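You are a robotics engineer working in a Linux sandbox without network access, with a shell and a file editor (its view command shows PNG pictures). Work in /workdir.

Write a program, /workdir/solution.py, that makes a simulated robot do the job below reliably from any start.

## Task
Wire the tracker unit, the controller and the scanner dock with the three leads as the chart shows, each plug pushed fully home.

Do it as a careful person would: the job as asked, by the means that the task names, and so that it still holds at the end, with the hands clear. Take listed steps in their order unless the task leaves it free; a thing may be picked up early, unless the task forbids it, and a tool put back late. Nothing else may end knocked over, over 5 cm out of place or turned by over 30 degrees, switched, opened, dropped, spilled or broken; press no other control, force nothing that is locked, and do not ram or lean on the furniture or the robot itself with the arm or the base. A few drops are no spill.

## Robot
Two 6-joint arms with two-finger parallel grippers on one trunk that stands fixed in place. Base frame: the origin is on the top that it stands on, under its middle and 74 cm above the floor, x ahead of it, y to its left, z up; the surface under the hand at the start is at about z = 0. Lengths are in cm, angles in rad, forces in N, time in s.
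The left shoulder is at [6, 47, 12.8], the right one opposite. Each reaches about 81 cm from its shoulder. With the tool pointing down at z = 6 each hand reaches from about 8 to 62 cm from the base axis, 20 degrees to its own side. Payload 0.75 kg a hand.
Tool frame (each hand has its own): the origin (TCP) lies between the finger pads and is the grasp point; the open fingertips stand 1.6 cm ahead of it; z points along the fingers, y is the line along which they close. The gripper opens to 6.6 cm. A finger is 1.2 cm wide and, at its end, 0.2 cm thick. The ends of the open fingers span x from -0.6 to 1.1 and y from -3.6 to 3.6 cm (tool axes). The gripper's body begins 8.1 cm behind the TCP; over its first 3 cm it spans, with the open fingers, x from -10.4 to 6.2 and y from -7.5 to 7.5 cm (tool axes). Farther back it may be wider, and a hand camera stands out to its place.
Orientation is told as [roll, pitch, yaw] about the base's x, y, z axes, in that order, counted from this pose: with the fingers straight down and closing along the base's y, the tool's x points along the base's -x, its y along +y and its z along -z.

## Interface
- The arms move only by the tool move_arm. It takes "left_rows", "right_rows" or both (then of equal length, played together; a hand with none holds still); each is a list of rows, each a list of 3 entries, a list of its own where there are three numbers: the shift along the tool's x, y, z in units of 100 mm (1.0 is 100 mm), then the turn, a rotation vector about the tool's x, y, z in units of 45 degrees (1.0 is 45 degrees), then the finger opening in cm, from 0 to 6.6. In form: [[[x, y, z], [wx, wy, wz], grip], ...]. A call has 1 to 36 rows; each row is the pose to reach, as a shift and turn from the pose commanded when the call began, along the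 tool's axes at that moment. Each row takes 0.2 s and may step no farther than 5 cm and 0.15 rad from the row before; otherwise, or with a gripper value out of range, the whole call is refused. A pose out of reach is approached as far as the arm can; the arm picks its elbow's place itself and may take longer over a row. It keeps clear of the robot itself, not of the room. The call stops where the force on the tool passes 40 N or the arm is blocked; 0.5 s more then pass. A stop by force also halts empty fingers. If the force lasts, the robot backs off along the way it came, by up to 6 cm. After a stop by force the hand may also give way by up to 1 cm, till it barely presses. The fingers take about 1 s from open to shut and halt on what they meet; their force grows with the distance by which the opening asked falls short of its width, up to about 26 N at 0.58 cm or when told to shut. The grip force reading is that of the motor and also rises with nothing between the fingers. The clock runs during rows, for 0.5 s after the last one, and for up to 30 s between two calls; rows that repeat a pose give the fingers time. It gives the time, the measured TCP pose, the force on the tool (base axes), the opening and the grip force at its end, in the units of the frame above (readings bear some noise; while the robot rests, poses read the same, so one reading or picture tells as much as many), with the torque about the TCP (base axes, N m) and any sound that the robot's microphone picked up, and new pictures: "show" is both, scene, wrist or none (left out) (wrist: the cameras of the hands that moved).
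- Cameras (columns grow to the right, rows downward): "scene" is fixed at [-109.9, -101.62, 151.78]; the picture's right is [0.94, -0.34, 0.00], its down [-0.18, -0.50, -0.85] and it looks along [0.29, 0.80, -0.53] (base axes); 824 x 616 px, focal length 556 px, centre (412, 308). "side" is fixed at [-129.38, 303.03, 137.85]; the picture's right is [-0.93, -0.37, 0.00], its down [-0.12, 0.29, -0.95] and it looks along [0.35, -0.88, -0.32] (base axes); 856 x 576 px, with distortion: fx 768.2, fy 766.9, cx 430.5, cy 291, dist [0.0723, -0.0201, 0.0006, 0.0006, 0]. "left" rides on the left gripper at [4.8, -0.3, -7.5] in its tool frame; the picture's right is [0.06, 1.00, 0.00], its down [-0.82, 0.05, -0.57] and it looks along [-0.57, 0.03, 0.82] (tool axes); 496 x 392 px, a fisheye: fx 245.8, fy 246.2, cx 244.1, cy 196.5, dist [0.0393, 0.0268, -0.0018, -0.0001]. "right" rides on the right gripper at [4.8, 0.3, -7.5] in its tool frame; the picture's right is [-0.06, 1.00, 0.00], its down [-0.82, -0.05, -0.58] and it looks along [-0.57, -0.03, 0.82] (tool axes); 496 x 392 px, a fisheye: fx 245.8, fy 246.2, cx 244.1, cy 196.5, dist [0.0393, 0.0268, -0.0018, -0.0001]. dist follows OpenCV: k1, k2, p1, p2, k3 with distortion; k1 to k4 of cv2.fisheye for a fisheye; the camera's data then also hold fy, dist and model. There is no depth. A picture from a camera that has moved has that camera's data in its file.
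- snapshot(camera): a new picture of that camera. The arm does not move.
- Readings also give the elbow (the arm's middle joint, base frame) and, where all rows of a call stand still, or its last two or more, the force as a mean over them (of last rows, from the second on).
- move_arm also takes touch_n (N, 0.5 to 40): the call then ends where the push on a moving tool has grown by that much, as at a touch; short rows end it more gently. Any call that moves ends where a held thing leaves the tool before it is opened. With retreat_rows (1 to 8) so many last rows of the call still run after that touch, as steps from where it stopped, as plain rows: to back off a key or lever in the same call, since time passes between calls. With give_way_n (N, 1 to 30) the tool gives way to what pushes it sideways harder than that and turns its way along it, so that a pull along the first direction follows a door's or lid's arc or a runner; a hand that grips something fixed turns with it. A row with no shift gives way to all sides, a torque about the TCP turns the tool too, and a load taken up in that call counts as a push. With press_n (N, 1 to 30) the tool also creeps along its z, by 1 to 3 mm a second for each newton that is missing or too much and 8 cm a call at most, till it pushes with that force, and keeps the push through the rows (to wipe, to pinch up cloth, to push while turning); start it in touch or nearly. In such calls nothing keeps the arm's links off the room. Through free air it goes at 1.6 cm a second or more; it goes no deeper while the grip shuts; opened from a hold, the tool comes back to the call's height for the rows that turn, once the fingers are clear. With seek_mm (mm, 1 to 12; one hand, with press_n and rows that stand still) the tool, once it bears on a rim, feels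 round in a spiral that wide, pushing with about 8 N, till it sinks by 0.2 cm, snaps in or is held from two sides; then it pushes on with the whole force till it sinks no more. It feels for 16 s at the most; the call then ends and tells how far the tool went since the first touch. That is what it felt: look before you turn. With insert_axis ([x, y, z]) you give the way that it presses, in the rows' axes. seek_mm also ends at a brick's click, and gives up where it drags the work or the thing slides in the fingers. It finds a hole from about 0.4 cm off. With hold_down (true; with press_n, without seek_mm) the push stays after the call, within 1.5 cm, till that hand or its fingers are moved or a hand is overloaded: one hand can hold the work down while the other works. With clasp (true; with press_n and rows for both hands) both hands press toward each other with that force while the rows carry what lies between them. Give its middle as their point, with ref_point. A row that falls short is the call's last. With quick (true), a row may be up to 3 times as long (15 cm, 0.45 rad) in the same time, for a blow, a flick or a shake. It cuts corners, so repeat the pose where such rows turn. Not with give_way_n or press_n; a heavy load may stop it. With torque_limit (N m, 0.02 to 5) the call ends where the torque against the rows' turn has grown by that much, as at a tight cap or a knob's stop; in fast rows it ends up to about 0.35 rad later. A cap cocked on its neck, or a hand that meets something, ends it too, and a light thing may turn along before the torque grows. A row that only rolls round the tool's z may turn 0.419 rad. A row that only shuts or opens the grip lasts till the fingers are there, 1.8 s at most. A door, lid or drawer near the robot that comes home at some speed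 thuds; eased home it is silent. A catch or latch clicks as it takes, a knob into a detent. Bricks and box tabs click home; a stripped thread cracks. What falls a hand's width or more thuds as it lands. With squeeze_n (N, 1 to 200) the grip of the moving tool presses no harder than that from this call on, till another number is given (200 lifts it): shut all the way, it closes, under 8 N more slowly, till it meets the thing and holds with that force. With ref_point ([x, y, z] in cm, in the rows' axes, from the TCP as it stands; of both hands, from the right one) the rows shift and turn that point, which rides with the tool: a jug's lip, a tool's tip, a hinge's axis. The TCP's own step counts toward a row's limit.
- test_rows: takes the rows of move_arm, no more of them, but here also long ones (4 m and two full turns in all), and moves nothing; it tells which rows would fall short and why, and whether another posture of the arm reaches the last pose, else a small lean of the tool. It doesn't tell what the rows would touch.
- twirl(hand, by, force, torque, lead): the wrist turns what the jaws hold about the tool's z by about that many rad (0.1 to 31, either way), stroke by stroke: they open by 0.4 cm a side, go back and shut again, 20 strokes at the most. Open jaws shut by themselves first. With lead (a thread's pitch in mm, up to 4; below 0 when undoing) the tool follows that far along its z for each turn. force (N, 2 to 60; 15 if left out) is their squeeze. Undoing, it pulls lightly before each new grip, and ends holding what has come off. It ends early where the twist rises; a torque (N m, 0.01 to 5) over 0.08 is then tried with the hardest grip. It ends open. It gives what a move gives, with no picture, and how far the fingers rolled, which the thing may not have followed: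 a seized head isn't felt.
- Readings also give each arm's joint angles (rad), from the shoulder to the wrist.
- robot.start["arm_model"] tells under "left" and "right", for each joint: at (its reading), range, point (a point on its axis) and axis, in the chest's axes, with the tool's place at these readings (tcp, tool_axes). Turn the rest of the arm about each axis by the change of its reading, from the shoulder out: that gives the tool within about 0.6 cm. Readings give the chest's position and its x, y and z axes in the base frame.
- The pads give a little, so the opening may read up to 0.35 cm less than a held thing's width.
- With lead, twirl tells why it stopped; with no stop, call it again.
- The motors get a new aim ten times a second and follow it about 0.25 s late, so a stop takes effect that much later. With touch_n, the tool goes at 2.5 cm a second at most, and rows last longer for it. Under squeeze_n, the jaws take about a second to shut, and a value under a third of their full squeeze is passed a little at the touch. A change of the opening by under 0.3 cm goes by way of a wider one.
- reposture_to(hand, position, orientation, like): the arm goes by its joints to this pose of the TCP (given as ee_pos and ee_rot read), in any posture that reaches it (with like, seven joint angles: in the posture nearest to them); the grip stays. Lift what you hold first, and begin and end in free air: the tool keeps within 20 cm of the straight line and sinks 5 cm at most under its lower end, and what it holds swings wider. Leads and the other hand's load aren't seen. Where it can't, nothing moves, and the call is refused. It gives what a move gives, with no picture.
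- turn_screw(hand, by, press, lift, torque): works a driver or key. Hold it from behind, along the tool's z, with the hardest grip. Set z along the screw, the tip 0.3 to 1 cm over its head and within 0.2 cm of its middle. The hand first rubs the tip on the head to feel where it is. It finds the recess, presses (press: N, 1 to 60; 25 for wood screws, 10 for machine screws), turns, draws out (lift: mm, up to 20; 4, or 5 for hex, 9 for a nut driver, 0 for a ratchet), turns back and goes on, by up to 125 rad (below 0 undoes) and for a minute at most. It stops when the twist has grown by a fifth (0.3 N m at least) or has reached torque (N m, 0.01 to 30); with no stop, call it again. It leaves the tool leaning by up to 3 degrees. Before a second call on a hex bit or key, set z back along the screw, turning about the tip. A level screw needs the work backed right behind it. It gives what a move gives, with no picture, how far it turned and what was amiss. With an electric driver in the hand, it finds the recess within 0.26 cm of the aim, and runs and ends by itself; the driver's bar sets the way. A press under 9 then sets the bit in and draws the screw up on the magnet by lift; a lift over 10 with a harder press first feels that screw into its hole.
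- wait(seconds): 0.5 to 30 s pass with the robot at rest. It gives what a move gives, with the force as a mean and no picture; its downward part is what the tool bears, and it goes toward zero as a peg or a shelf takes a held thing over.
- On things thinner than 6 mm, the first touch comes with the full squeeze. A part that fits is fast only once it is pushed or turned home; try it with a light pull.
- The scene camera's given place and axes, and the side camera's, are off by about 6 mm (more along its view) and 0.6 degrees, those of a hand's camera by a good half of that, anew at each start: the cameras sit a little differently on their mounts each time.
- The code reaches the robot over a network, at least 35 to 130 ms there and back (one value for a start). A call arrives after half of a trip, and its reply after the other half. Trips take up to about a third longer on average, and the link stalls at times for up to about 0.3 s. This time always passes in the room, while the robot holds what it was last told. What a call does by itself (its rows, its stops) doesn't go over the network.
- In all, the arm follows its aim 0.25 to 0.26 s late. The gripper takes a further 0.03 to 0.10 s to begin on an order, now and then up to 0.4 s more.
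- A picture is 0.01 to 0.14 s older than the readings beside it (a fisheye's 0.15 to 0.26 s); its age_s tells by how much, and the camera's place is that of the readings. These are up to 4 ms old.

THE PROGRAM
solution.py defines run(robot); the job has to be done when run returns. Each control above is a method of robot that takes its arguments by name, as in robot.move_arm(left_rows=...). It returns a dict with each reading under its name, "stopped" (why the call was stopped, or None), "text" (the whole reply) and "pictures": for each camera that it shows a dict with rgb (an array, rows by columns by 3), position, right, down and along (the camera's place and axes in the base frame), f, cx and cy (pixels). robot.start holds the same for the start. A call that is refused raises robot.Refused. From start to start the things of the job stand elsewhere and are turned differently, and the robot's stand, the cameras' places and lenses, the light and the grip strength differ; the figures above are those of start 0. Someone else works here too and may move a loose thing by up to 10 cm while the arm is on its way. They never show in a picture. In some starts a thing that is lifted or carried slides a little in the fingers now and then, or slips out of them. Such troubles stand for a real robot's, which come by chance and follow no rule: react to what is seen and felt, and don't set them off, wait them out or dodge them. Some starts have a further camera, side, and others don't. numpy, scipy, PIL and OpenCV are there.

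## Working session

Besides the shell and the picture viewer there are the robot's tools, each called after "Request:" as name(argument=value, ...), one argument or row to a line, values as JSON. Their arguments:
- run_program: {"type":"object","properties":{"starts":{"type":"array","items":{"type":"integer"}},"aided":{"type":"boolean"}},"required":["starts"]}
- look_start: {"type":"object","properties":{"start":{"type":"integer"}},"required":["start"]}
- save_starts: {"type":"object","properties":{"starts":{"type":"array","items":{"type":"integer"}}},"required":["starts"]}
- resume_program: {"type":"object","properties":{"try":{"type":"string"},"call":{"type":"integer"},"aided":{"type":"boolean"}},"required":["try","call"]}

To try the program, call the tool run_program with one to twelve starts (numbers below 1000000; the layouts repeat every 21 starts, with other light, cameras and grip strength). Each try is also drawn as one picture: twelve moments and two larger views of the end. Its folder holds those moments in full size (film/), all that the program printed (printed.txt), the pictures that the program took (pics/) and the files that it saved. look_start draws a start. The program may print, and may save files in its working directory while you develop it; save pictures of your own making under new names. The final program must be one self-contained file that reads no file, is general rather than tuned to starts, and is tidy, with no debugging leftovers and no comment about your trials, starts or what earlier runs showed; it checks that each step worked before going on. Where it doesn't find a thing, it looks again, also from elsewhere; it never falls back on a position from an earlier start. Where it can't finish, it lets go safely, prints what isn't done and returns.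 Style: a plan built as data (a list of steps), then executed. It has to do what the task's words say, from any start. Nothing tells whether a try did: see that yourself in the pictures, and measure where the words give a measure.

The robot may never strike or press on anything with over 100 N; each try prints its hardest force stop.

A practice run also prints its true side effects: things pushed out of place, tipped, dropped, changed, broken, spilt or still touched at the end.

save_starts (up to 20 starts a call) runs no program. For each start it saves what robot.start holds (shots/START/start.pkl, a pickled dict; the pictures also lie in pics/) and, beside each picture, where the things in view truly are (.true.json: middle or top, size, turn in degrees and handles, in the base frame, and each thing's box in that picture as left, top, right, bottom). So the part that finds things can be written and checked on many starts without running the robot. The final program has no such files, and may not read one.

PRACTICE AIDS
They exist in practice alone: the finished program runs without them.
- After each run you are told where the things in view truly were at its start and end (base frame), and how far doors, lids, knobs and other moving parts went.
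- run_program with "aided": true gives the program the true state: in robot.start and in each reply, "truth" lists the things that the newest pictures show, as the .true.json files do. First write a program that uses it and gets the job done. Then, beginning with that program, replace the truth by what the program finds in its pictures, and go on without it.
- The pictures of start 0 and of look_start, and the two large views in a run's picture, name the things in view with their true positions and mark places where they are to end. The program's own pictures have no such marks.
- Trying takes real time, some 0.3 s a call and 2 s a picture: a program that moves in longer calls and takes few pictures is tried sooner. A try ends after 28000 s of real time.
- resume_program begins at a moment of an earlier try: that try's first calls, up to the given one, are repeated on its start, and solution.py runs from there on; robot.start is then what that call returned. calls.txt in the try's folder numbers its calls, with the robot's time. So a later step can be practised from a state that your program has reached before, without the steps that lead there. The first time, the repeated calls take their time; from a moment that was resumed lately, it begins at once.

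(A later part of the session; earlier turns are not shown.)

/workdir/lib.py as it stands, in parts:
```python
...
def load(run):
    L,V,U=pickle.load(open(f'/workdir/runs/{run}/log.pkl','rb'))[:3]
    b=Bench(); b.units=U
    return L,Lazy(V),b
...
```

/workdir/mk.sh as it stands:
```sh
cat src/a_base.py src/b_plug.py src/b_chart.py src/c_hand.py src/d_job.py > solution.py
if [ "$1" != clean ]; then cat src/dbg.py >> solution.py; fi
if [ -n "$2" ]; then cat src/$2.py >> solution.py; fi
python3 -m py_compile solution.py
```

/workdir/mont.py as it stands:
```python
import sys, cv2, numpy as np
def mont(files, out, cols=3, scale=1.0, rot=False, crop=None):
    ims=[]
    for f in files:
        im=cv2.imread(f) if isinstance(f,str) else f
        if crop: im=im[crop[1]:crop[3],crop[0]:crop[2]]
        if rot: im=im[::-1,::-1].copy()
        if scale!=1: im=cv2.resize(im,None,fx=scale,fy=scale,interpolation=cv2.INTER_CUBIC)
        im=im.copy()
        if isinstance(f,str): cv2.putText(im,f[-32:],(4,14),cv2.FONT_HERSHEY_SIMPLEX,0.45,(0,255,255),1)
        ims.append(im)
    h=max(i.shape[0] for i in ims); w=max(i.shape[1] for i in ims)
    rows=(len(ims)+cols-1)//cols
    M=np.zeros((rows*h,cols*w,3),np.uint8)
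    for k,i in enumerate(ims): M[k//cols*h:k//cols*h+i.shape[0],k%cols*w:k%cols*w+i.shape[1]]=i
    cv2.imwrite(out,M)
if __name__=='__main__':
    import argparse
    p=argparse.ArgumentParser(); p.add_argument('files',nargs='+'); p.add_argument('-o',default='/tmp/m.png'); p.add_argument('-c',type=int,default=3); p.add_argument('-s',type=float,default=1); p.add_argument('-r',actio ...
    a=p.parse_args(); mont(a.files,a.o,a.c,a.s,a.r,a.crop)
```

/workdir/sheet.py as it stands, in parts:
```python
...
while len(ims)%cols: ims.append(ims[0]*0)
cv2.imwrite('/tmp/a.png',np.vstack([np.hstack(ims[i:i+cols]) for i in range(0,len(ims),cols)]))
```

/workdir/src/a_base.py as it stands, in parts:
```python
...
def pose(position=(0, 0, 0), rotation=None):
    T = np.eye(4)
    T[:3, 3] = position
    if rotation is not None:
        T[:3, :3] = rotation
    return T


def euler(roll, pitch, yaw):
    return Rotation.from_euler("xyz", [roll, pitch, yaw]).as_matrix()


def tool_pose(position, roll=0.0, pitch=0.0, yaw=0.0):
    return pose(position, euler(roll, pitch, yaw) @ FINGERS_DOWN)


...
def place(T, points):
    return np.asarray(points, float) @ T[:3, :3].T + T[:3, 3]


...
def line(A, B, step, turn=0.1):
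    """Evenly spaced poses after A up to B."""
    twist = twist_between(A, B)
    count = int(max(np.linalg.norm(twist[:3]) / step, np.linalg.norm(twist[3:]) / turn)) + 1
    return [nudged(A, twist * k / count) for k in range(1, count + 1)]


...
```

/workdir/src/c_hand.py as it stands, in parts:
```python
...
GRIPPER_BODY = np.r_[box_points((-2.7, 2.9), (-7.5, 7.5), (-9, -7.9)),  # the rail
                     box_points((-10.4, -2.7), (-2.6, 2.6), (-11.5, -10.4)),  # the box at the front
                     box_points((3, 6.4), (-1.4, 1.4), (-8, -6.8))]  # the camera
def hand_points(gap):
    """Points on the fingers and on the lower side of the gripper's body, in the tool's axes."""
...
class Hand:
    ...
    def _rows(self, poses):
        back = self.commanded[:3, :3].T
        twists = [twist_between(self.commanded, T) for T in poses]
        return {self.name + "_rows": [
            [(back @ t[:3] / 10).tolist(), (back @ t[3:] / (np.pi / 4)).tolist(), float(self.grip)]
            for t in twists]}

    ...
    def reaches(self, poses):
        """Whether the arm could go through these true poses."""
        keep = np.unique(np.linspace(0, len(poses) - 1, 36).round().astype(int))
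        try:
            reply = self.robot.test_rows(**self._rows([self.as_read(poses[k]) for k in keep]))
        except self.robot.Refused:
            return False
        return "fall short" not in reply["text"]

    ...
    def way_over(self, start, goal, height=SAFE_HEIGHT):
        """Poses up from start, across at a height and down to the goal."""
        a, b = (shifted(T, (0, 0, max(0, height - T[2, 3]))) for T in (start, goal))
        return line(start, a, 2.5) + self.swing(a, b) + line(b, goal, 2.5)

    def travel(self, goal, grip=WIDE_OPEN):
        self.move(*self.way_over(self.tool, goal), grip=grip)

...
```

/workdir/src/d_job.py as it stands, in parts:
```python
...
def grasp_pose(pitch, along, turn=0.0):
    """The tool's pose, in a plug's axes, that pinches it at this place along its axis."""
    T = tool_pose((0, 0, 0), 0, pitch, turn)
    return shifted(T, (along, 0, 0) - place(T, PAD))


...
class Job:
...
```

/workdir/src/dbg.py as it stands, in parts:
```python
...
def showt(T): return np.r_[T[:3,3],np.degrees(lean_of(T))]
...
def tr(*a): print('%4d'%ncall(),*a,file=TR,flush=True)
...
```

```bash
cd /workdir; cat > tr.sh <<'EOF'
# sh tr.sh run [pattern of section]  : brief trace, or the full section for a socket
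if [ -z "$2" ]; then grep -v "push\|held q\|  plug \|centre True" runs/$1/trace.txt | cut -c1-170; else awk -v p="$2" '/=====/{on=index($0,p)} on' runs/$1/trace.txt | cut -c1-190; fi
EOF
sh tr.sh 016_start7 POWER; sh tr.sh 016_start11 POWER; sh tr.sh 016_start7;  sh tr.sh 016_start12
```

```text
  29 ===== connect POWER () {} t=54
  32   plug [ 19.3  -25.87   0.44  -0.     0.74 -10.52] loc 50 tool [ 20.94 -25.97  13.87  -0.45  11.95   0.33]
  33  grasp right [  0.   -17.19   0.  ] along -1.7 open 4.0 None
  35   plug [ 19.32 -25.88   0.74  -0.     1.   -10.49] loc 56 tool [ 17.79 -25.8    8.34  -0.1  -16.83 -10.19]
  37   plug [ 19.35 -25.94   0.78   0.     0.56 -10.44] loc 44 tool [ 17.73 -25.63   4.78  -0.2  -16.42 -10.3 ]
  39   centre True [ 19.35 -25.91   0.76   0.    -0.49 -10.49] q 1.00 off [-0.11 -0.   -0.03 -0.47 -0.62  0.05] F [0.77 0.71 2.16]
  40   pinch 1.45
  42   held q 1.00 loc 19 pad [-1.64 -0.   -0.02] rot [-1.02  0.36] tip [-8.21  6.21 -3.07] [-0.83 -9.49] F [ 0.1  -0.4  -3.21] 1.45
  45   held q 0.99 loc 73 pad [-1.62 -0.   -0.06] rot [-1.13  0.41] tip [-2.42 -0.05 -0.07] [ 0.23 -0.5 ] F [0.17 0.64 1.6 ] 1.45
  47   held q 1.00 loc 53 pad [-1.61 -0.   -0.06] rot [-0.73  0.35] tip [-1.25  0.13  0.16] [0.41 0.28] F [ 0.74  1.3  -0.12] 1.45
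  49   held q 0.98 loc 43 pad [-1.61 -0.   -0.06] rot [-0.72  0.31] tip [-0.64 -0.14 -0.15] [ 0.31 -0.37] F [-1.36 -0.34 -1.24] 1.45
  51   held q 0.99 loc 51 pad [-1.6  -0.   -0.07] rot [-0.67  0.21] tip [-0.44  0.09  0.08] [-0.49  0.15] F [-1.3   0.29  0.13] 1.45
  53   held q 0.98 loc 45 pad [-1.59 -0.   -0.08] rot [-0.6   0.24] tip [-0.55 -0.17  0.  ] [ 0.59 -0.18] F [-1.55 -1.67 -0.24] 1.45
  55   held q 0.97 loc 45 pad [-1.61 -0.   -0.07] rot [-0.76  0.25] tip [-0.63  0.07 -0.13] [-0.33  0.02] F [-1.62 -0.45 -1.93] 1.45
  55  push [0.4 1.5] [[0 0]]
  57   held q 0.98 loc 45 pad [-1.6  -0.   -0.11] rot [-5.77  0.06] tip [0.17 0.06 0.1 ] [-4.5  -0.22] F [-3.88 -0.27 -3.05] 1.45
  57  push [0.4 4.5] [[0 0]]
  59   held q 1.00 loc 39 pad [-1.62  0.   -0.11] rot [-9.83  0.22] tip [0.31 0.06 0.1 ] [-3.61  0.6 ] F [-6.28  0.96 -3.02] 1.45
  59  push [0.71 4.  ] [[0.06 0.1 ]]
  61   held q 0.99 loc 39 pad [-1.62  0.   -0.13] rot [-11.76   0.31] tip [0.37 0.02 0.08] [-4.71  0.6 ] F [-7.56  0.1  -4.13] 1.45
  61  push [0.77 7.  ] [[0.06 0.1 ]]
  62    SOUND snap
  63   held q 1.00 loc 46 pad [-1.57 -0.   -0.11] rot [-8.08 -0.15] tip [ 0.81 -0.06  0.06] [-2.57 -0.42] F [-6.7   2.03 -2.85] 1.45
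  63  push [0.81 0.  ] [[0.06 0.1 ]]
  65   held q 1.00 loc 46 pad [-1.56  0.   -0.11] rot [-7.21 -0.2 ] tip [ 0.82 -0.07  0.03] [-2.12 -0.19] F [-0.25 -0.04 -5.92] 1.45
  67   short 0.16 q 1.00 loc 62 [-0.16  0.01  0.03 -0.02 -2.01 -0.35]
 381 ===== check POWER
 383   short 0.23 q 1.00 loc 87 [-0.23  0.02  0.07  0.2  -0.17  0.33]
  72 ===== connect POWER () {} t=126
  74   plug [ 18.89 -20.43   0.5    0.     2.65  11.07] loc 53 tool [ 20.48 -20.18  14.47   1.72  10.92   0.07]
  75  grasp right [  0.   -17.19   0.  ] along -1.7 open 4.0 None
  77   plug [ 19.02 -20.35   0.68  -0.     1.98  11.12] loc 45 tool [ 17.21 -21.18   8.6   -0.04 -14.66  10.96]
  81   plug [ 19.   -20.44   0.77   0.     1.18  11.53] loc 44 tool [ 17.57 -20.66   4.62  -0.66 -15.24  11.12]
  83   centre True [ 18.99 -20.42   0.71  -0.     0.69  11.22] q 1.00 off [-0.09  0.05 -0.09  0.25  0.04  0.03] F [0.68 0.47 1.85]
  84   pinch 1.44
  86   held q 0.98 loc 84 pad [-1.64  0.    0.07] rot [-0.34 -0.15] tip [-9.04  2.31 -3.14] [-0.29 11.32] F [ 0.13 -0.12 -3.17] 1.44
  89   held q 0.91 loc 70 pad [-1.61  0.    0.04] rot [-0.4 -0.1] tip [-2.18  0.27  0.11] [0.44 0.31] F [-0.07  0.36  1.45] 1.44
  91   held q 0.91 loc 58 pad [-1.61 -0.    0.04] rot [-0.03 -0.08] tip [-1.04 -0.08 -0.02] [0.47 0.21] F [ 0.31  0.43 -0.4 ] 1.44
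  93   held q 0.92 loc 57 pad [-1.6   0.    0.04] rot [-0.05 -0.12] tip [-0.55  0.01 -0.  ] [ 0.12 -0.34] F [-0.46 -0.73 -0.66] 1.44
  93  push [0.4 1.5] [[0 0]]
  95   held q 0.92 loc 57 pad [-1.59 -0.    0.01] rot [-2.42  0.17] tip [0.18 0.03 0.1 ] [-2.33  0.34] F [-3.02 -0.21 -0.79] 1.44
  95  push [0.4 4.5] [[0 0]]
  97   held q 0.97 loc 59 pad [-1.59 -0.    0.  ] rot [-4.02  0.29] tip [0.28 0.02 0.1 ] [-1.41  0.56] F [-5.1  -0.76 -1.77] 1.44
  97  push [0.68 4.  ] [[0.02 0.1 ]]
  99   held q 0.99 loc 55 pad [-1.58 -0.   -0.  ] rot [-4.36  0.22] tip [0.33 0.03 0.1 ] [-0.05 -0.03] F [-6.89 -1.56 -0.37] 1.43
  99  push [0.73 7.  ] [[0.02 0.1 ]]
 101   held q 0.96 loc 57 pad [-1.56 -0.   -0.03] rot [-7.19  0.27] tip [0.39 0.03 0.11] [-2.53  0.46] F [-9.04 -0.25 -1.09] 1.43
 101  push [ 0.79 10.  ] [[0.02 0.1 ]]
 102    SOUND snap
 103   held q 0.97 loc 55 pad [-1.56 -0.   -0.03] rot [-7.1   0.17] tip [ 0.71 -0.02  0.11] [-3.16 -0.25] F [-9.25  1.46 -5.27] 1.43
 103  push [0.71 0.  ] [[0.02 0.1 ]]
 105   held q 0.99 loc 58 pad [-1.56 -0.   -0.03] rot [-6.51  0.13] tip [0.69 0.03 0.11] [-1.08 -0.04] F [ 1.28  0.36 -4.1 ] 1.43
 107   short 0.24 q 1.00 loc 70 [-0.24  0.01  0.06 -0.33 -1.06  0.11]
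 336 ===== check POWER
 338   short 0.22 q 1.00 loc 105 [-0.22  0.02  0.04 -0.11 -0.16  0.04]
  18 units [array([29.37, 26.61, -0.89]), array([28.92, -4.63, -0.76]), array([ 28.53, -35.88,  -0.69])] [array([ 4.42, -0.18, -6.72]), array([ 4.68,  0.05, -7.7 ])]
  20 wiring {'SYNC': 'yellow', 'DATA': 'blue', 'CAMERA': 'blue', 'SENSOR': 'green', 'POWER': 'green', 'TRIGGER': 'yellow'}
  29 search () {'DATA': array([ 21.39,  10.45, -38.66]), 'CAMERA': array([  7.89,  -9.62, -33.66]), 'SENSOR': array([ 22.71,  -2.72, -15.48]), 'POWER': array([ 19.11, -26
  29 ===== connect POWER () {} t=54
  33  grasp right [  0.   -17.19   0.  ] along -1.7 open 4.0 None
  40   pinch 1.45
  62    SOUND snap
  67   short 0.16 q 1.00 loc 62 [-0.16  0.01  0.03 -0.02 -2.01 -0.35]
  68 ===== connect DATA () {} t=116
  72  grasp left [  0.   -17.19   0.  ] along -1.7 open 4.0 None
  80   pinch 1.7
 100    SOUND snap
 105   short 0.07 q 1.00 loc 55 [-0.07 -0.02 -0.05  0.11 -2.47 -0.17]
 106 ===== connect SENSOR () {} t=177
 110  grasp right [  0.   -17.19   0.  ] along -1.7 open 4.0 None
 125   pinch 1.44
 147    SOUND snap
 152   short 0.08 q 1.00 loc 110 [-0.08  0.01  0.07 -0.19 -0.02  0.01]
 153 ===== connect CAMERA () {} t=250
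 161  grasp right [  0.   -17.19   0.  ] along 0.8 open 2.9 [ 14.89  -6.95 -58.06]
 171   pinch 1.54
 178   laid [ 14.97  -7.59  13.7   -0.91 -17.22 -56.89] [ 0.34 -0.17 -2.53]
 181  grasp right [  0.   -17.19   0.  ] along -1.7 open 4.0 None
 192   pinch 1.69
 210    SOUND snap
 215   short -0.01 q 1.00 loc 91 [ 0.01 -0.   -0.03 -0.34  0.19  0.3 ]
 216 ===== connect SYNC () {} t=344
 220  grasp left [  0.   -17.19   0.  ] along -1.7 open 4.0 None
 228   pinch 1.45
 260    SOUND snap
 265   short 0.1 q 0.99 loc 44 [-0.1   0.    0.06  0.64 -0.08 -0.08]
 266 ===== connect TRIGGER () {} t=424
 281  grasp right [ 0.   -5.73  0.  ] along -1.7 open 4.0 [ 20.65 -25.54  -0.69]
 300   pinch 1.46
 308   laid [ 18.98 -25.51  14.05   0.2   -5.    -0.77] [ 0.02  0.02 -2.27]
 311  grasp right [  0.   -17.19   0.  ] along -1.7 open 4.0 None
 333   pinch 1.46
 375    SOUND snap
 380   short 0.09 q 1.00 loc 46 [-0.09 -0.02  0.06  0.3   0.21  0.41]
 381 ===== check POWER
 383   short 0.23 q 1.00 loc 87 [-0.23  0.02  0.07  0.2  -0.17  0.33]
 384 ===== check DATA
 387   short 0.09 q 1.00 loc 110 [-0.09 -0.03 -0.03 -0.03 -0.54  0.19]
 388 ===== check SENSOR
 391   short 0.06 q 1.00 loc 163 [-0.06  0.02  0.05  0.02  0.4  -0.04]
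 392 ===== check CAMERA
 394   short -0.01 q 1.00 loc 158 [ 0.01 -0.02 -0.05 -0.48  0.79 -0.13]
 395 ===== check SYNC
 398   short 0.14 q 1.00 loc 59 [-0.14  0.01  0.11 -0.05  1.01 -0.02]
 399 ===== check TRIGGER
 402   short 0.09 q 1.00 loc 67 [-0.09 -0.01  0.04 -0.09  1.49  0.5 ]
  18 units [array([28.24, 36.29,  0.01]), array([28.28,  5.04,  0.14]), array([ 28.37, -26.19,   0.14])] [array([ 4.53, -0.23, -6.92]), array([ 4.73,  0.39, -7.13])]
  21 wiring {'SYNC': 'yellow', 'DATA': 'blue', 'CAMERA': 'blue', 'SENSOR': 'green', 'POWER': 'green', 'TRIGGER': 'yellow'}
  30 search () {'DATA': array([ 23.51,  30.58, -29.02]), 'CAMERA': array([ 11.98,   9.22, -29.83]), 'SENSOR': array([19.81,  1.65, -7.13]), 'POWER': array([ 17.16, -21.16
  30 ===== connect SENSOR () {} t=63
  33  grasp right [  0.   -17.19   0.  ] along -1.7 open 4.0 None
  42   pinch 1.48
  64    SOUND snap
  69   short 0.02 q 1.00 loc 103 [-0.02 -0.01  0.02 -0.09  0.03  0.03]
  70 ===== connect CAMERA () {} t=128
  74  grasp left [  0.   -17.19   0.  ] along -1.7 open 4.0 None
  84   pinch 1.67
 102    SOUND snap
 107   short -0.01 q 1.00 loc 95 [ 0.01  0.04 -0.02  0.5   0.02 -0.16]
 108 ===== connect POWER () {} t=192
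 112  grasp right [  0.   -17.19   0.  ] along -1.7 open 4.0 None
 123   pinch 1.44
 151    SOUND snap
 156   short 0.08 q 1.00 loc 59 [-0.08  0.01  0.05  0.8   0.06 -0.59]
 157 ===== connect SYNC () {} t=274
 206  grasp left [ 0.   -5.73  0.  ] along 2.3 open 4.0 [20.24 26.04  0.01]
 220   pinch 0.52
 227   laid [23.01 25.95 14.24 -0.67 -5.93  0.68] [-0.39 -0.32 -3.03]
 230  grasp left [  0.   -17.19   0.  ] along -1.7 open 4.0 None
 249   pinch 1.47
 293    SOUND snap
 298   short 0.08 q 1.00 loc 60 [-0.08  0.02  0.07 -1.34  0.21 -0.49]
 299 ===== connect DATA () {} t=431
 302  grasp left [  0.   -17.19   0.  ] along -1.7 open 4.0 None
 315   pinch 1.71
 343    SOUND snap
 348   short -0.01 q 1.00 loc 47 [ 0.01  0.02 -0.06 -0.86 -1.02 -0.51]
 349 ===== connect TRIGGER () {} t=508
 511 ===== let_go TRIGGER <run_path>.Trouble: no hand can take the plug where it lies
 512 ===== connect TRIGGER () {} t=540
 673 ===== let_go TRIGGER <run_path>.Trouble: no hand can take the plug where it lies
 674 ===== connect TRIGGER () {} t=569
 835 ===== let_go TRIGGER <run_path>.Trouble: no hand can take the plug where it lies
 836 ===== connect TRIGGER () {} t=597
 997 ===== let_go TRIGGER <run_path>.Trouble: no hand can take the plug where it lies
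 998 ===== connect TRIGGER () {} t=625
1159 ===== let_go TRIGGER <run_path>.Trouble: no hand can take the plug where it lies
1160 ===== check SENSOR
1162   short -0.0 q 1.00 loc 163 [ 0.    0.01 -0.03 -0.94 -0.18 -0.4 ]
1163 ===== check CAMERA
1166   short -0.04 q 1.00 loc 166 [ 0.04  0.03 -0.08  0.25  0.32  0.09]
1167 ===== check POWER
1170   short 0.09 q 1.00 loc 114 [-0.09  0.01  0.05 -0.05  0.75 -0.33]
1171 ===== check SYNC
1174   short 0.07 q 1.00 loc 52 [-0.07  0.    0.05  0.18  0.8  -0.58]
1175 ===== check DATA
1177   short 0.03 q 1.00 loc 113 [-0.03  0.01 -0.05 -0.42 -0.93 -0.53]
```

```bash
cd /workdir; cat > src/exp8.py <<'EOF'

def _run(robot):
    import re
    job=Job(robot); L,R=job.hands
    L.travel(L.rest); R.travel(tool_pose((22,-30,14)))
    rng=np.random.default_rng(0); data=[]
    for i in range(900):
        if i%2:
            a=rng.uniform(-0.3,1.5); r=rng.uniform(9,19); xy=R.shoulder+r*np.array([np.cos(a),np.sin(a)])
        else:
            a=rng.uniform(-1.5,1.3); r=rng.uniform(6,14); xy=r*np.array([np.cos(a),np.sin(a)])
        T=pose((*xy,0.8),euler(0,0,rng.uniform(-1.4,1.4)))@grasp_pose(rng.choice([-0.55,-0.3,-0.1,0.1,0.3,0.5,0.7]),0)
        poses=R.way_over(R.read,T); keep=np.unique(np.linspace(0,len(poses)-1,36).round().astype(int))
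        R.grip=4.0
        t=robot.test_rows(**R._rows([poses[k] for k in keep]))['text']
        data.append((T,len(keep),t))
    pickle.dump(data,open('reach.pkl','wb'))
EOF
sh mk.sh dbg exp8; head -c 900 shots/5/pics/000_scene.true.json; ls shots/5 shots/5/pics
```

```text
{"time_s": 0.0, "things": [{"name": "blue lead", "centre": [11.8, 26.3, 0.3], "corners": [[15.6, 36.0, 0.2], [8.9, 16.6, 0.2], [13.8, 13.1, 0.8], [21.1, 36.0, 0.8]], "top_z": 0.8, "box": [500, 380, 526, 424]}, {"name": "blue plug", "centre": [23.5, 35.2, 0.8], "size": [1.8, 1.6, 5.5], "yaw": -108.0, "tilt": 90, "foot_top_z": [0.0, 1.6], "box": [526, 380, 539, 386]}, {"name": "blue plug", "centre": [16.3, 12.3, 0.8], "size": [1.8, 1.6, 5.5], "yaw": -108.0, "tilt": 90, "foot_top_z": [0.0, 1.6], "box": [517, 422, 531, 429]}, {"name": "green lead", "centre": [6.7, -11.0, 0.3], "corners": [[10.2, -2.1, 0.2], [3.8, -20.5, 0.2], [8.3, -23.9, 0.8], [16.2, -2.3, 0.8]], "top_z": 0.8, "box": [495, 455, 529, 513]}, {"name": "green plug", "centre": [18.5, -3.1, 0.8], "size": [1.6, 1.6, 5.2], "yaw": -110.0, "tilt": 90, "foot_top_z": [0.0, 1.6], "box": [529, 456, 543, 462]}, {"name": "green plug", "censhots/5:
pics
start.pkl

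shots/5/pics:
000_left.json
000_left.png
000_left.true.json
000_right.json
000_right.png
000_right.true.json
000_scene.json
000_scene.png
000_scene.true.json
000_side.json
000_side.png
000_side.true.json
```

Request:
run_program(
  starts=[12],
)

```text
start 12: the program ran to its end; ended at 142 s after 902 calls; force stops 0; side effects: none; picture: runs/017_start12/film.png
truly, at the start (base frame, cm): blue lead middle [9.3, 24.6, 0.3]; blue plug middle [22.6, 31.0, 0.8], turned -119.0 degrees; blue plug middle [11.0, 10.0, 0.8], turned -119.0 degrees; green lead middle [8.9, -8.6, 0.3]; green plug middle [18.4, 1.9, 0.8], turned -96.0 degrees; green plug middle [15.8, -21.0, 0.8], turned -96.0 degrees; yellow lead middle [0.5, 0.3, 0.3]; yellow plug middle [17.3, 36.7, 0.8], turned -92.0 degrees; yellow plug middle [14.8, -37.3, 0.8], turned -92.0 degrees; wiring chart middle [56.8, 4.7, 13.3], turned -89.0 degrees; lead carton middle [59.0, -37.0, 3.5], turned -96.0 degrees
truly, at the end (base frame, cm): blue lead middle [9.3, 24.6, 0.3]; blue plug middle [22.6, 31.0, 0.8], turned -119.0 degrees; blue plug middle [11.0, 10.0, 0.8], turned -119.0 degrees; green lead middle [8.9, -8.6, 0.3]; green plug middle [18.4, 1.9, 0.8], turned -96.0 degrees; green plug middle [15.8, -21.0, 0.8], turned -96.0 degrees; yellow lead middle [0.5, 0.3, 0.3]; yellow plug middle [17.3, 36.7, 0.8], turned -92.0 degrees; yellow plug middle [14.8, -37.3, 0.8], turned -92.0 degrees; lead carton middle [59.0, -37.0, 3.5], turned -96.0 degrees
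```

```bash
cd /workdir; cat > /tmp/rm.py <<'EOF'
import sys,re,collections; sys.path.insert(0,'/workdir')
from lib import *
D=pickle.load(open('runs/017_start12/reach.pkl','rb'))
print(collections.Counter(re.sub(r'.*\(row \d+: ([^;]*);.*',r'\1',t) for _,_,t in D))
ok=np.array(['fall short' not in t for _,_,t in D]); Ts=np.array([T for T,_,_ in D])
sh=np.array([6,-47.]); near=np.arange(len(D))%2==1
P=hand_points(4.0)
fingers=P[:-len(GRIPPER_BODY)]
def rmin(pts,c): return np.array([np.linalg.norm(place(T,pts)[:,:2]-c,axis=1).min() for T in Ts])
feat=dict(tips=fingers[fingers[:,2]>0],body=GRIPPER_BODY,rail=GRIPPER_BODY[(GRIPPER_BODY[:,0]>-2.71)&(GRIPPER_BODY[:,0]<2.95)],wrist=np.array([[0,0,-18.]]),tcp=np.zeros((1,3)))
im=np.full((1000,1500,3),255,np.uint8)
for row,(sel,c) in enumerate(((near,sh),(~near,np.zeros(2)))):
    F={k:rmin(v,c)[sel] for k,v in feat.items()}; o=ok[sel]
    print(o.mean(),{k:np.round(np.sort(v[o])[:4],1) for k,v in F.items()})
    for col,(a,b) in enumerate((('tcp','body'),('tcp','wrist'),('wrist','body'))):
        x0,y0=col*500,row*500+490
        for g in range(0,25,2):
            cv2.line(im,(x0+g*20,y0),(x0+g*20,y0-480),(230,230,230)); cv2.line(im,(x0,y0-g*20),(x0+480,y0-g*20),(230,230,230))
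            cv2.putText(im,str(g),(x0+g*20,y0),0,0.4,(0,0,0)); cv2.putText(im,str(g),(x0,y0-g*20),0,0.4,(0,0,0))
        cv2.putText(im,a+' / '+b,(x0+40,y0-460),0,0.6,(0,0,0))
        for u,v,k in zip(F[a],F[b],o): cv2.circle(im,(int(x0+u*20),int(y0-v*20)),3,(0,160,0) if k else (0,0,255),-1)
cv2.imwrite('/tmp/a.png',im)
EOF
python3 /tmp/rm.py
```

```text
Counter({"the arm would meet the robot's body": 498, 'every row is in reach': 358, 'joint 5 at its end (1 is at the shoulder)': 23, 'the arm is stretched': 18, "the arm can't take that pose from this posture": 3})
0.2822222222222222 {'tips': array([10.9, 11.8, 12. , 12.4]), 'body': array([7.5, 8. , 8.1, 8.8]), 'rail': array([8.9, 9.2, 9.5, 9.9]), 'wrist': array([13. , 13.5, 14.3, 15. ]), 'tcp': array([12.1, 14. , 14.1, 14.1])}
0.5133333333333333 {'tips': array([5.7, 5.7, 5.9, 5.9]), 'body': array([1.3, 1.3, 1.6, 2.2]), 'rail': array([2.4, 2.5, 2.7, 2.7]), 'wrist': array([3.9, 4.6, 4.7, 5.6]), 'tcp': array([7.3, 7.5, 7.7, 7.8])}
```

View /tmp/a.png

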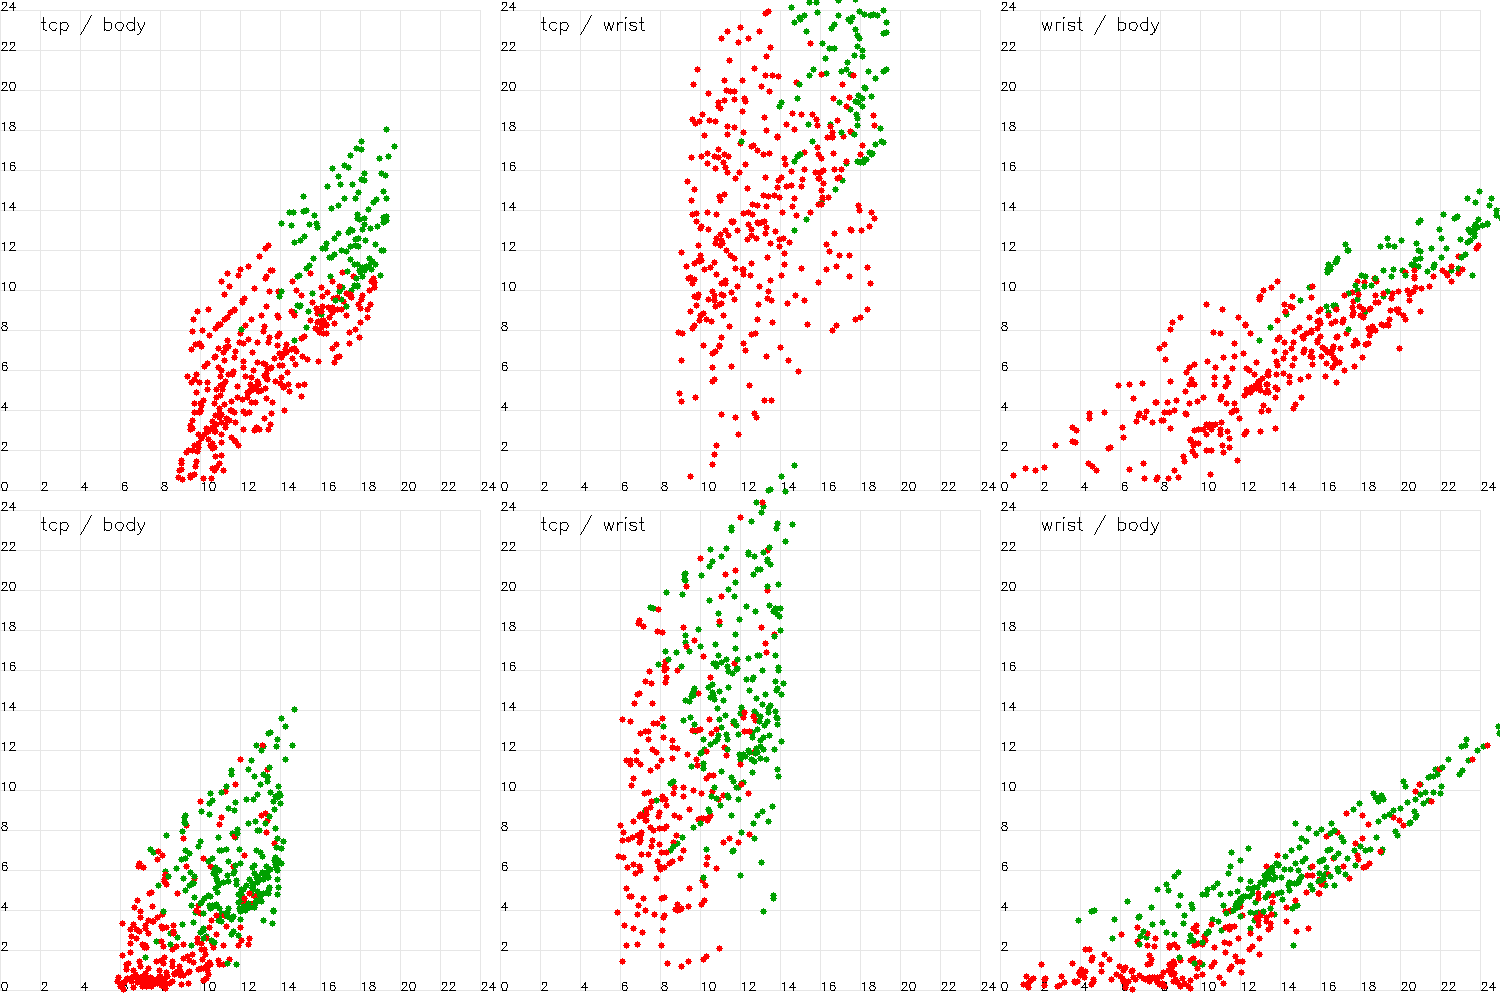

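```bash
cd /workdir; cat >> /tmp/rm.py <<'EOF'
im=np.full((900,1600,3),255,np.uint8)
body=np.array(['body' in t for _,_,t in D])
for col,(sel,c,thr) in enumerate(((near,sh,8.5),(~near,np.zeros(2),3))):
    fb=rmin(GRIPPER_BODY,c)
    def px(p): return (int(col*800+500-(p[1]-c[1])*24 + (100 if col==0 else -100)),int(700-(p[0]-c[0])*30*0.8))
    for r in (8,10,12,14,16): cv2.circle(im,px(c),r*24,(220,220,220))
    for T,k,f,s,bd in zip(Ts,ok,fb,sel,body):
        if s and (f>thr or k) and (k or bd): cv2.circle(im,px(T[:2,3]),4,(0,160,0) if k else (0,0,255),-1)
cv2.imwrite('/tmp/a.png',im)
for i in np.flatnonzero(near&~ok&(rmin(GRIPPER_BODY,sh)>9.5)&(rmin(np.zeros((1,3)),sh)>14.5))[:25]: print(showt(Ts[i]).round(0),D[i][1],D[i][2][28:120])
EOF
python3 /tmp/rm.py
```

```text
Counter({"the arm would meet the robot's body": 498, 'every row is in reach': 358, 'joint 5 at its end (1 is at the shoulder)': 23, 'the arm is stretched': 18, "the arm can't take that pose from this posture": 3})
0.2822222222222222 {'tips': array([10.9, 11.8, 12. , 12.4]), 'body': array([7.5, 8. , 8.1, 8.8]), 'rail': array([8.9, 9.2, 9.5, 9.9]), 'wrist': array([13. , 13.5, 14.3, 15. ]), 'tcp': array([12.1, 14. , 14.1, 14.1])}
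0.5133333333333333 {'tips': array([5.7, 5.7, 5.9, 5.9]), 'body': array([1.3, 1.3, 1.6, 2.2]), 'rail': array([2.4, 2.5, 2.7, 2.7]), 'wrist': array([3.9, 4.6, 4.7, 5.6]), 'tcp': array([7.3, 7.5, 7.7, 7.8])}
[ 21. -46.   1.  -0.  40. -67.] 19  row 18, 19 (row 18: the arm would meet the robot's body; short by 2.2 cm and 0.0 rad; no cl
[ 15. -32.   1.  -0.  40. -41.] 15  row 14, 15 (row 14: the arm would meet the robot's body; short by 0.4 cm and 0.0 rad; no cl
[ 23. -40.   2.   0. -17.  10.] 10  row 10 (row 10: the arm would meet the robot's body; short by 1.4 cm and 0.0 rad; no clear 
[ 22. -51.   2.   0.   6.  35.] 15  row 15 (row 15: the arm would meet the robot's body; short by 1.7 cm and 0.0 rad; another p
[ 17. -35.   2.   0.  -6.  14.] 9  row 8, 9 (row 8: the arm would meet the robot's body; short by 0.5 cm and 0.0 rad; no clear
[ 22. -41.   2.   0. -17.  -5.] 11  row 11 (row 11: the arm would meet the robot's body; short by 1.4 cm and 0.0 rad; no clear 
[ 22. -52.   2.   0.  17. -79.] 20  row 20 (row 20: the arm would meet the robot's body; short by 2.7 cm and 0.0 rad; no clear 
[ 24. -44.   2.   0. -32. -67.] 18  row 18 (row 18: the arm would meet the robot's body; short by 1.2 cm and 0.0 rad; no clear 
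[ 21. -40.   2.  -0.   6.  70.] 19  row 19 (row 19: the arm would meet the robot's body; short by 2.2 cm and 0.0 rad; no clear 
[ 24. -46.   2.   0.  29. -78.] 20  row 20 (row 20: the arm would meet the robot's body; short by 0.3 cm and 0.0 rad; no clear 
[ 25. -46.   2.   0. -32.  74.] 19  row 19 (row 19: the arm would meet the robot's body; short by 1.7 cm and 0.0 rad; no clear 
[ 19. -41.   2.   0.  29. -36.] 13  row 10, 11, 12, 13 (row 10: the arm would meet the robot's body; short by 0.6 cm and 0.0 ra
[ 24. -49.   2.   0. -17. -79.] 20  row 20 (row 20: the arm would meet the robot's body; short by 0.5 cm and 0.0 rad; no clear 
[ 21. -47.   2.  -0.  17. -45.] 14  row 12, 13, 14 (row 12: the arm would meet the robot's body; short by 2.0 cm and 0.0 rad; n
[ 21. -50.   2.   0.  17.  43.] 14  row 13, 14 (row 13: the arm would meet the robot's body; short by 1.4 cm and 0.0 rad; no cl
[ 22. -41.   2.   0.  -6.  63.] 18  row 18 (row 18: the arm would meet the robot's body; short by 2.6 cm and 0.0 rad; no clear 
[ 17. -32.   2.   0. -17.  49.] 15  row 15 (row 15: the arm would meet the robot's body; short by 1.1 cm and 0.0 rad; no clear 
[ 24. -43.   2.   0. -17. -11.] 12  row 12 (row 12: the arm would meet the robot's body; short by 0.6 cm and 0.0 rad; no clear 
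[ 22. -41.   2.   0. -32. -67.] 18  row 18 (row 18: the arm would meet the robot's body; short by 1.2 cm and 0.0 rad; no clear 
[ 21. -38.   2.   0.  -6. -71.] 19  row 19 (row 19: the arm would meet the robot's body; short by 1.5 cm and 0.0 rad; no clear 
[ 24. -47.   2.  -0. -17. -27.] 13  row 13 (row 13: the arm would meet the robot's body; short by 1.1 cm and 0.0 rad; no clear 
[  8. -31.   2.   0. -32. -23.] 12  row 11, 12 (row 11: the arm would meet the robot's body; short by 0.3 cm and 0.0 rad; no cl
[ 16. -33.   2.   0.  29. -30.] 12  row 11, 12 (row 11: the arm would meet the robot's body; short by 0.8 cm and 0.0 rad; no cl
[ 24. -41.   2.   0. -17.   8.] 11  row 11 (row 11: the arm would meet the robot's body; short by 1.1 cm and 0.0 rad; no clear 
[ 23. -46.   2.   0.  -6. -35.] 13  row 13 (row 13: the arm would meet the robot's body; short by 2.1 cm and 0.0 rad; another p
```

View /tmp/a.png

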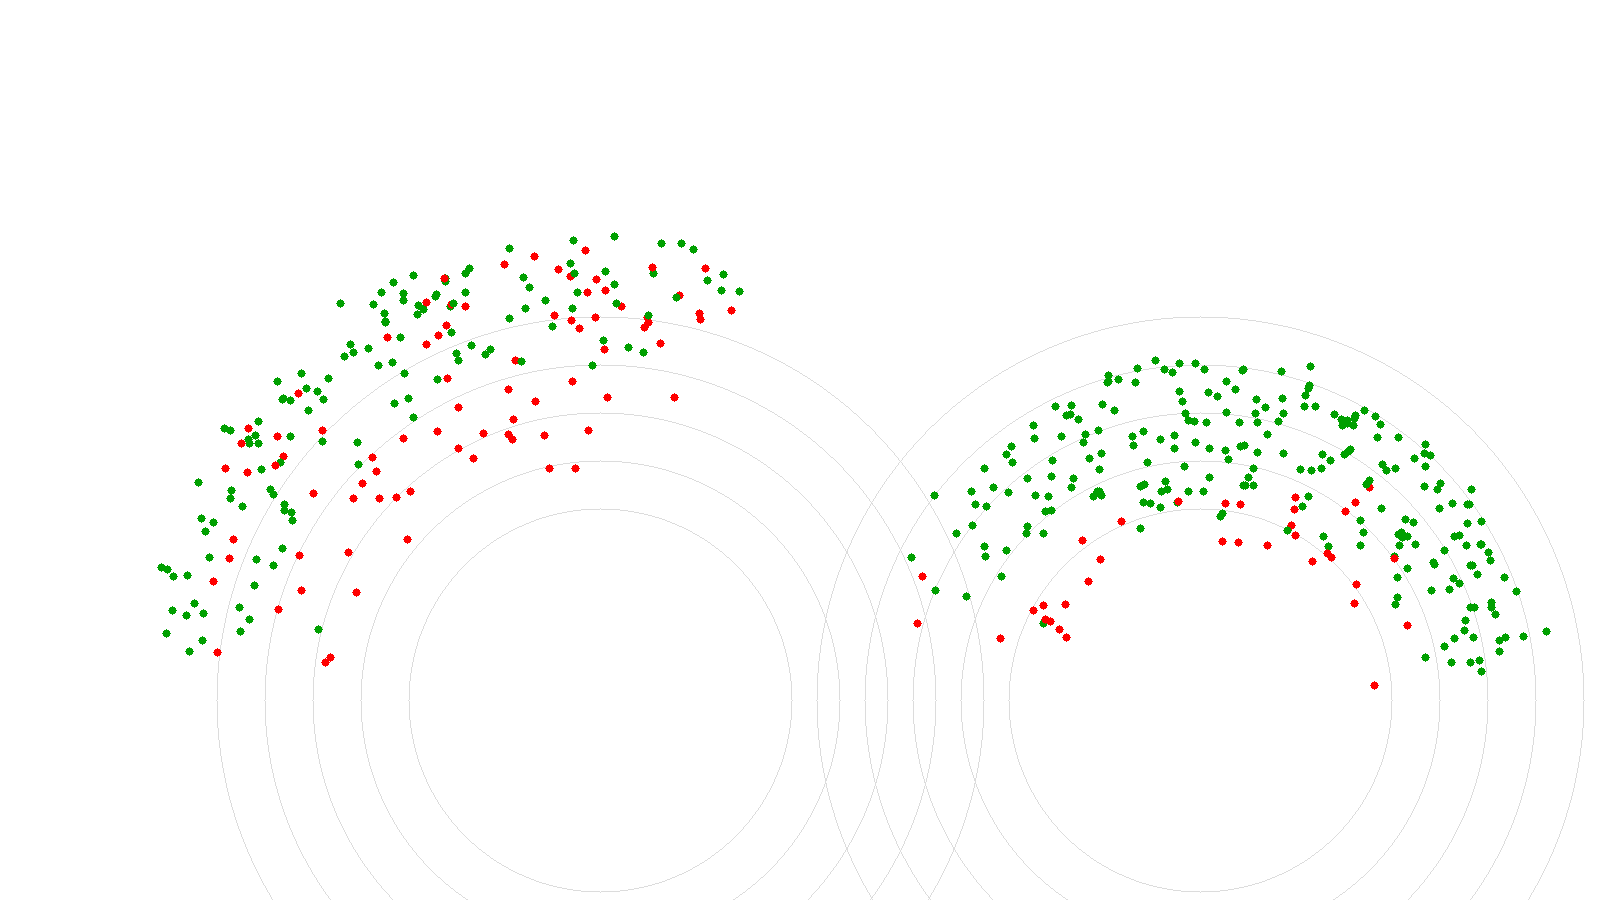

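```bash
cd /workdir; cat > /tmp/rm2.py <<'EOF'
import sys,re,collections; sys.path.insert(0,'/workdir')
from lib import *
D=pickle.load(open('runs/017_start12/reach.pkl','rb'))
ok=np.array(['fall short' not in t for _,_,t in D]); Ts=np.array([T for T,_,_ in D]); body=np.array(['body' in t for _,_,t in D])
sh=np.array([6,-47.]); near=np.arange(len(D))%2==1
for gap in (2,4.0,6.6):
  P=np.r_[hand_points(gap),[[0,0,-18]]]
  for name,sel,c in (('sh',near&(ok|body),sh),('mast',~near&(ok|body),np.zeros(2))):
    W=np.array([place(T,P) for T in Ts[sel]]); r=np.linalg.norm(W[...,:2]-c,axis=-1); z=W[...,2]; o=ok[sel]
    res=[]
    for R1 in np.arange(5,16,0.5):
      for H in np.arange(2,14,1.):
        d1=np.maximum(r-R1,z-H).min(1)>0
        for R2 in np.arange(0,11,0.5):
            p=d1&(r.min(1)>R2); res.append(((p!=o).sum(),(p&~o).sum(),(~p&o).sum(),R1,H,R2))
    res.sort(); print(gap,name,len(o),o.sum(),[tuple(map(float,x)) for x in res[:3]], [tuple(map(float,x)) for x in res if x[2]<=1][:2])
EOF
python3 /tmp/rm2.py
```

```text
2 sh 447 127 [(25.0, 4.0, 21.0, 12.0, 2.0, 10.5), (25.0, 4.0, 21.0, 12.0, 3.0, 10.5), (25.0, 4.0, 21.0, 12.0, 4.0, 10.5)] [(43.0, 42.0, 1.0, 12.0, 7.0, 0.0), (43.0, 42.0, 1.0, 12.0, 7.0, 0.5)]
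2 mast 409 231 [(25.0, 14.0, 11.0, 6.5, 3.0, 2.5), (27.0, 13.0, 14.0, 6.5, 4.0, 2.5), (28.0, 17.0, 11.0, 6.5, 2.0, 2.5)] [(62.0, 61.0, 1.0, 5.5, 4.0, 1.0), (65.0, 65.0, 0.0, 5.5, 3.0, 1.0)]
4.0 sh 447 127 [(22.0, 10.0, 12.0, 12.5, 7.0, 0.0), (22.0, 10.0, 12.0, 12.5, 7.0, 0.5), (22.0, 10.0, 12.0, 12.5, 7.0, 1.0)] [(47.0, 46.0, 1.0, 11.0, 7.0, 7.0), (48.0, 47.0, 1.0, 11.0, 7.0, 0.0)]
4.0 mast 409 231 [(23.0, 12.0, 11.0, 6.0, 3.0, 2.5), (24.0, 12.0, 12.0, 6.0, 4.0, 2.5), (25.0, 10.0, 15.0, 6.5, 2.0, 2.5)] [(41.0, 40.0, 1.0, 5.5, 4.0, 1.0), (47.0, 46.0, 1.0, 5.5, 4.0, 0.5)]
6.6 sh 447 127 [(15.0, 5.0, 10.0, 11.0, 9.0, 0.0), (15.0, 5.0, 10.0, 11.0, 9.0, 0.5), (15.0, 5.0, 10.0, 11.0, 9.0, 1.0)] [(36.0, 35.0, 1.0, 10.5, 7.0, 7.0), (37.0, 36.0, 1.0, 10.5, 7.0, 6.5)]
6.6 mast 409 231 [(16.0, 6.0, 10.0, 5.5, 4.0, 2.5), (17.0, 12.0, 5.0, 5.5, 4.0, 2.0), (18.0, 14.0, 4.0, 5.5, 4.0, 1.5)] [(34.0, 34.0, 0.0, 5.0, 4.0, 1.0), (41.0, 40.0, 1.0, 5.5, 2.0, 1.0)]
```

```bash
cd /workdir; sed -i 's/R.travel(tool_pose((22,-30,14)))/R.travel(tool_pose((22,-30,14)),2.9)/; s/R.grip=4.0/R.grip=2.9/; s/range(900)/range(500)/' src/exp8.py; sh mk.sh dbg exp8
```

```text
(no output)
```

Request:
run_program(
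  starts=[12],
)

```text
start 12: the program ran to its end; ended at 81 s after 502 calls; force stops 0; side effects: none; picture: runs/018_start12/film.png
truly, at the start (base frame, cm): blue lead middle [9.3, 24.6, 0.3]; blue plug middle [22.6, 31.0, 0.8], turned -119.0 degrees; blue plug middle [11.0, 10.0, 0.8], turned -119.0 degrees; green lead middle [8.9, -8.6, 0.3]; green plug middle [18.4, 1.9, 0.8], turned -96.0 degrees; green plug middle [15.8, -21.0, 0.8], turned -96.0 degrees; yellow lead middle [0.5, 0.3, 0.3]; yellow plug middle [17.3, 36.7, 0.8], turned -92.0 degrees; yellow plug middle [14.8, -37.3, 0.8], turned -92.0 degrees; wiring chart middle [56.8, 4.7, 13.3], turned -89.0 degrees; lead carton middle [59.0, -37.0, 3.5], turned -96.0 degrees
truly, at the end (base frame, cm): blue lead middle [9.3, 24.6, 0.3]; blue plug middle [22.6, 31.0, 0.8], turned -119.0 degrees; blue plug middle [11.0, 10.0, 0.8], turned -119.0 degrees; green lead middle [8.9, -8.6, 0.3]; green plug middle [18.4, 1.9, 0.8], turned -96.0 degrees; green plug middle [15.8, -21.0, 0.8], turned -96.0 degrees; yellow lead middle [0.5, 0.3, 0.3]; yellow plug middle [17.3, 36.7, 0.8], turned -92.0 degrees; yellow plug middle [14.8, -37.3, 0.8], turned -92.0 degrees; lead carton middle [59.0, -37.0, 3.5], turned -96.0 degrees
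```

```bash
cd /workdir; python3 -c "
import pickle,numpy as np
A=pickle.load(open('runs/017_start12/reach.pkl','rb'))[:500]; B=pickle.load(open('runs/018_start12/reach.pkl','rb'))
a=np.array(['fall short' not in t for _,_,t in A]); b=np.array(['fall short' not in t for _,_,t in B])
for s in (slice(1,None,2),slice(0,None,2)): print(a[s].sum(),b[s].sum(),(a&~b)[s].sum(),(b&~a)[s].sum())
"; sed -i 's/017_start12/018_start12/; s/(2,4.0,6.6)/(2.9,6.6)/' /tmp/rm2.py; python3 /tmp/rm2.py
```

```text
71 83 0 12
127 141 0 14
2.9 sh 248 83 [(14.0, 7.0, 7.0, 11.0, 9.0, 0.0), (14.0, 7.0, 7.0, 11.0, 9.0, 0.5), (14.0, 7.0, 7.0, 11.0, 9.0, 1.0)] [(22.0, 21.0, 1.0, 11.0, 7.0, 7.0), (23.0, 22.0, 1.0, 11.0, 7.0, 0.0)]
2.9 mast 223 141 [(14.0, 9.0, 5.0, 5.5, 4.0, 2.0), (14.0, 10.0, 4.0, 5.5, 3.0, 2.0), (14.0, 12.0, 2.0, 5.0, 5.0, 2.0)] [(15.0, 14.0, 1.0, 5.0, 5.0, 1.5), (18.0, 17.0, 1.0, 5.0, 4.0, 1.5)]
6.6 sh 248 83 [(14.0, 2.0, 12.0, 11.0, 8.0, 0.0), (14.0, 2.0, 12.0, 11.0, 8.0, 0.5), (14.0, 2.0, 12.0, 11.0, 8.0, 1.0)] [(22.0, 21.0, 1.0, 10.0, 7.0, 7.0), (23.0, 22.0, 1.0, 10.0, 7.0, 6.0)]
6.6 mast 223 141 [(13.0, 5.0, 8.0, 5.0, 5.0, 1.0), (14.0, 5.0, 9.0, 5.0, 5.0, 1.5), (14.0, 6.0, 8.0, 5.0, 5.0, 0.5)] []
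```

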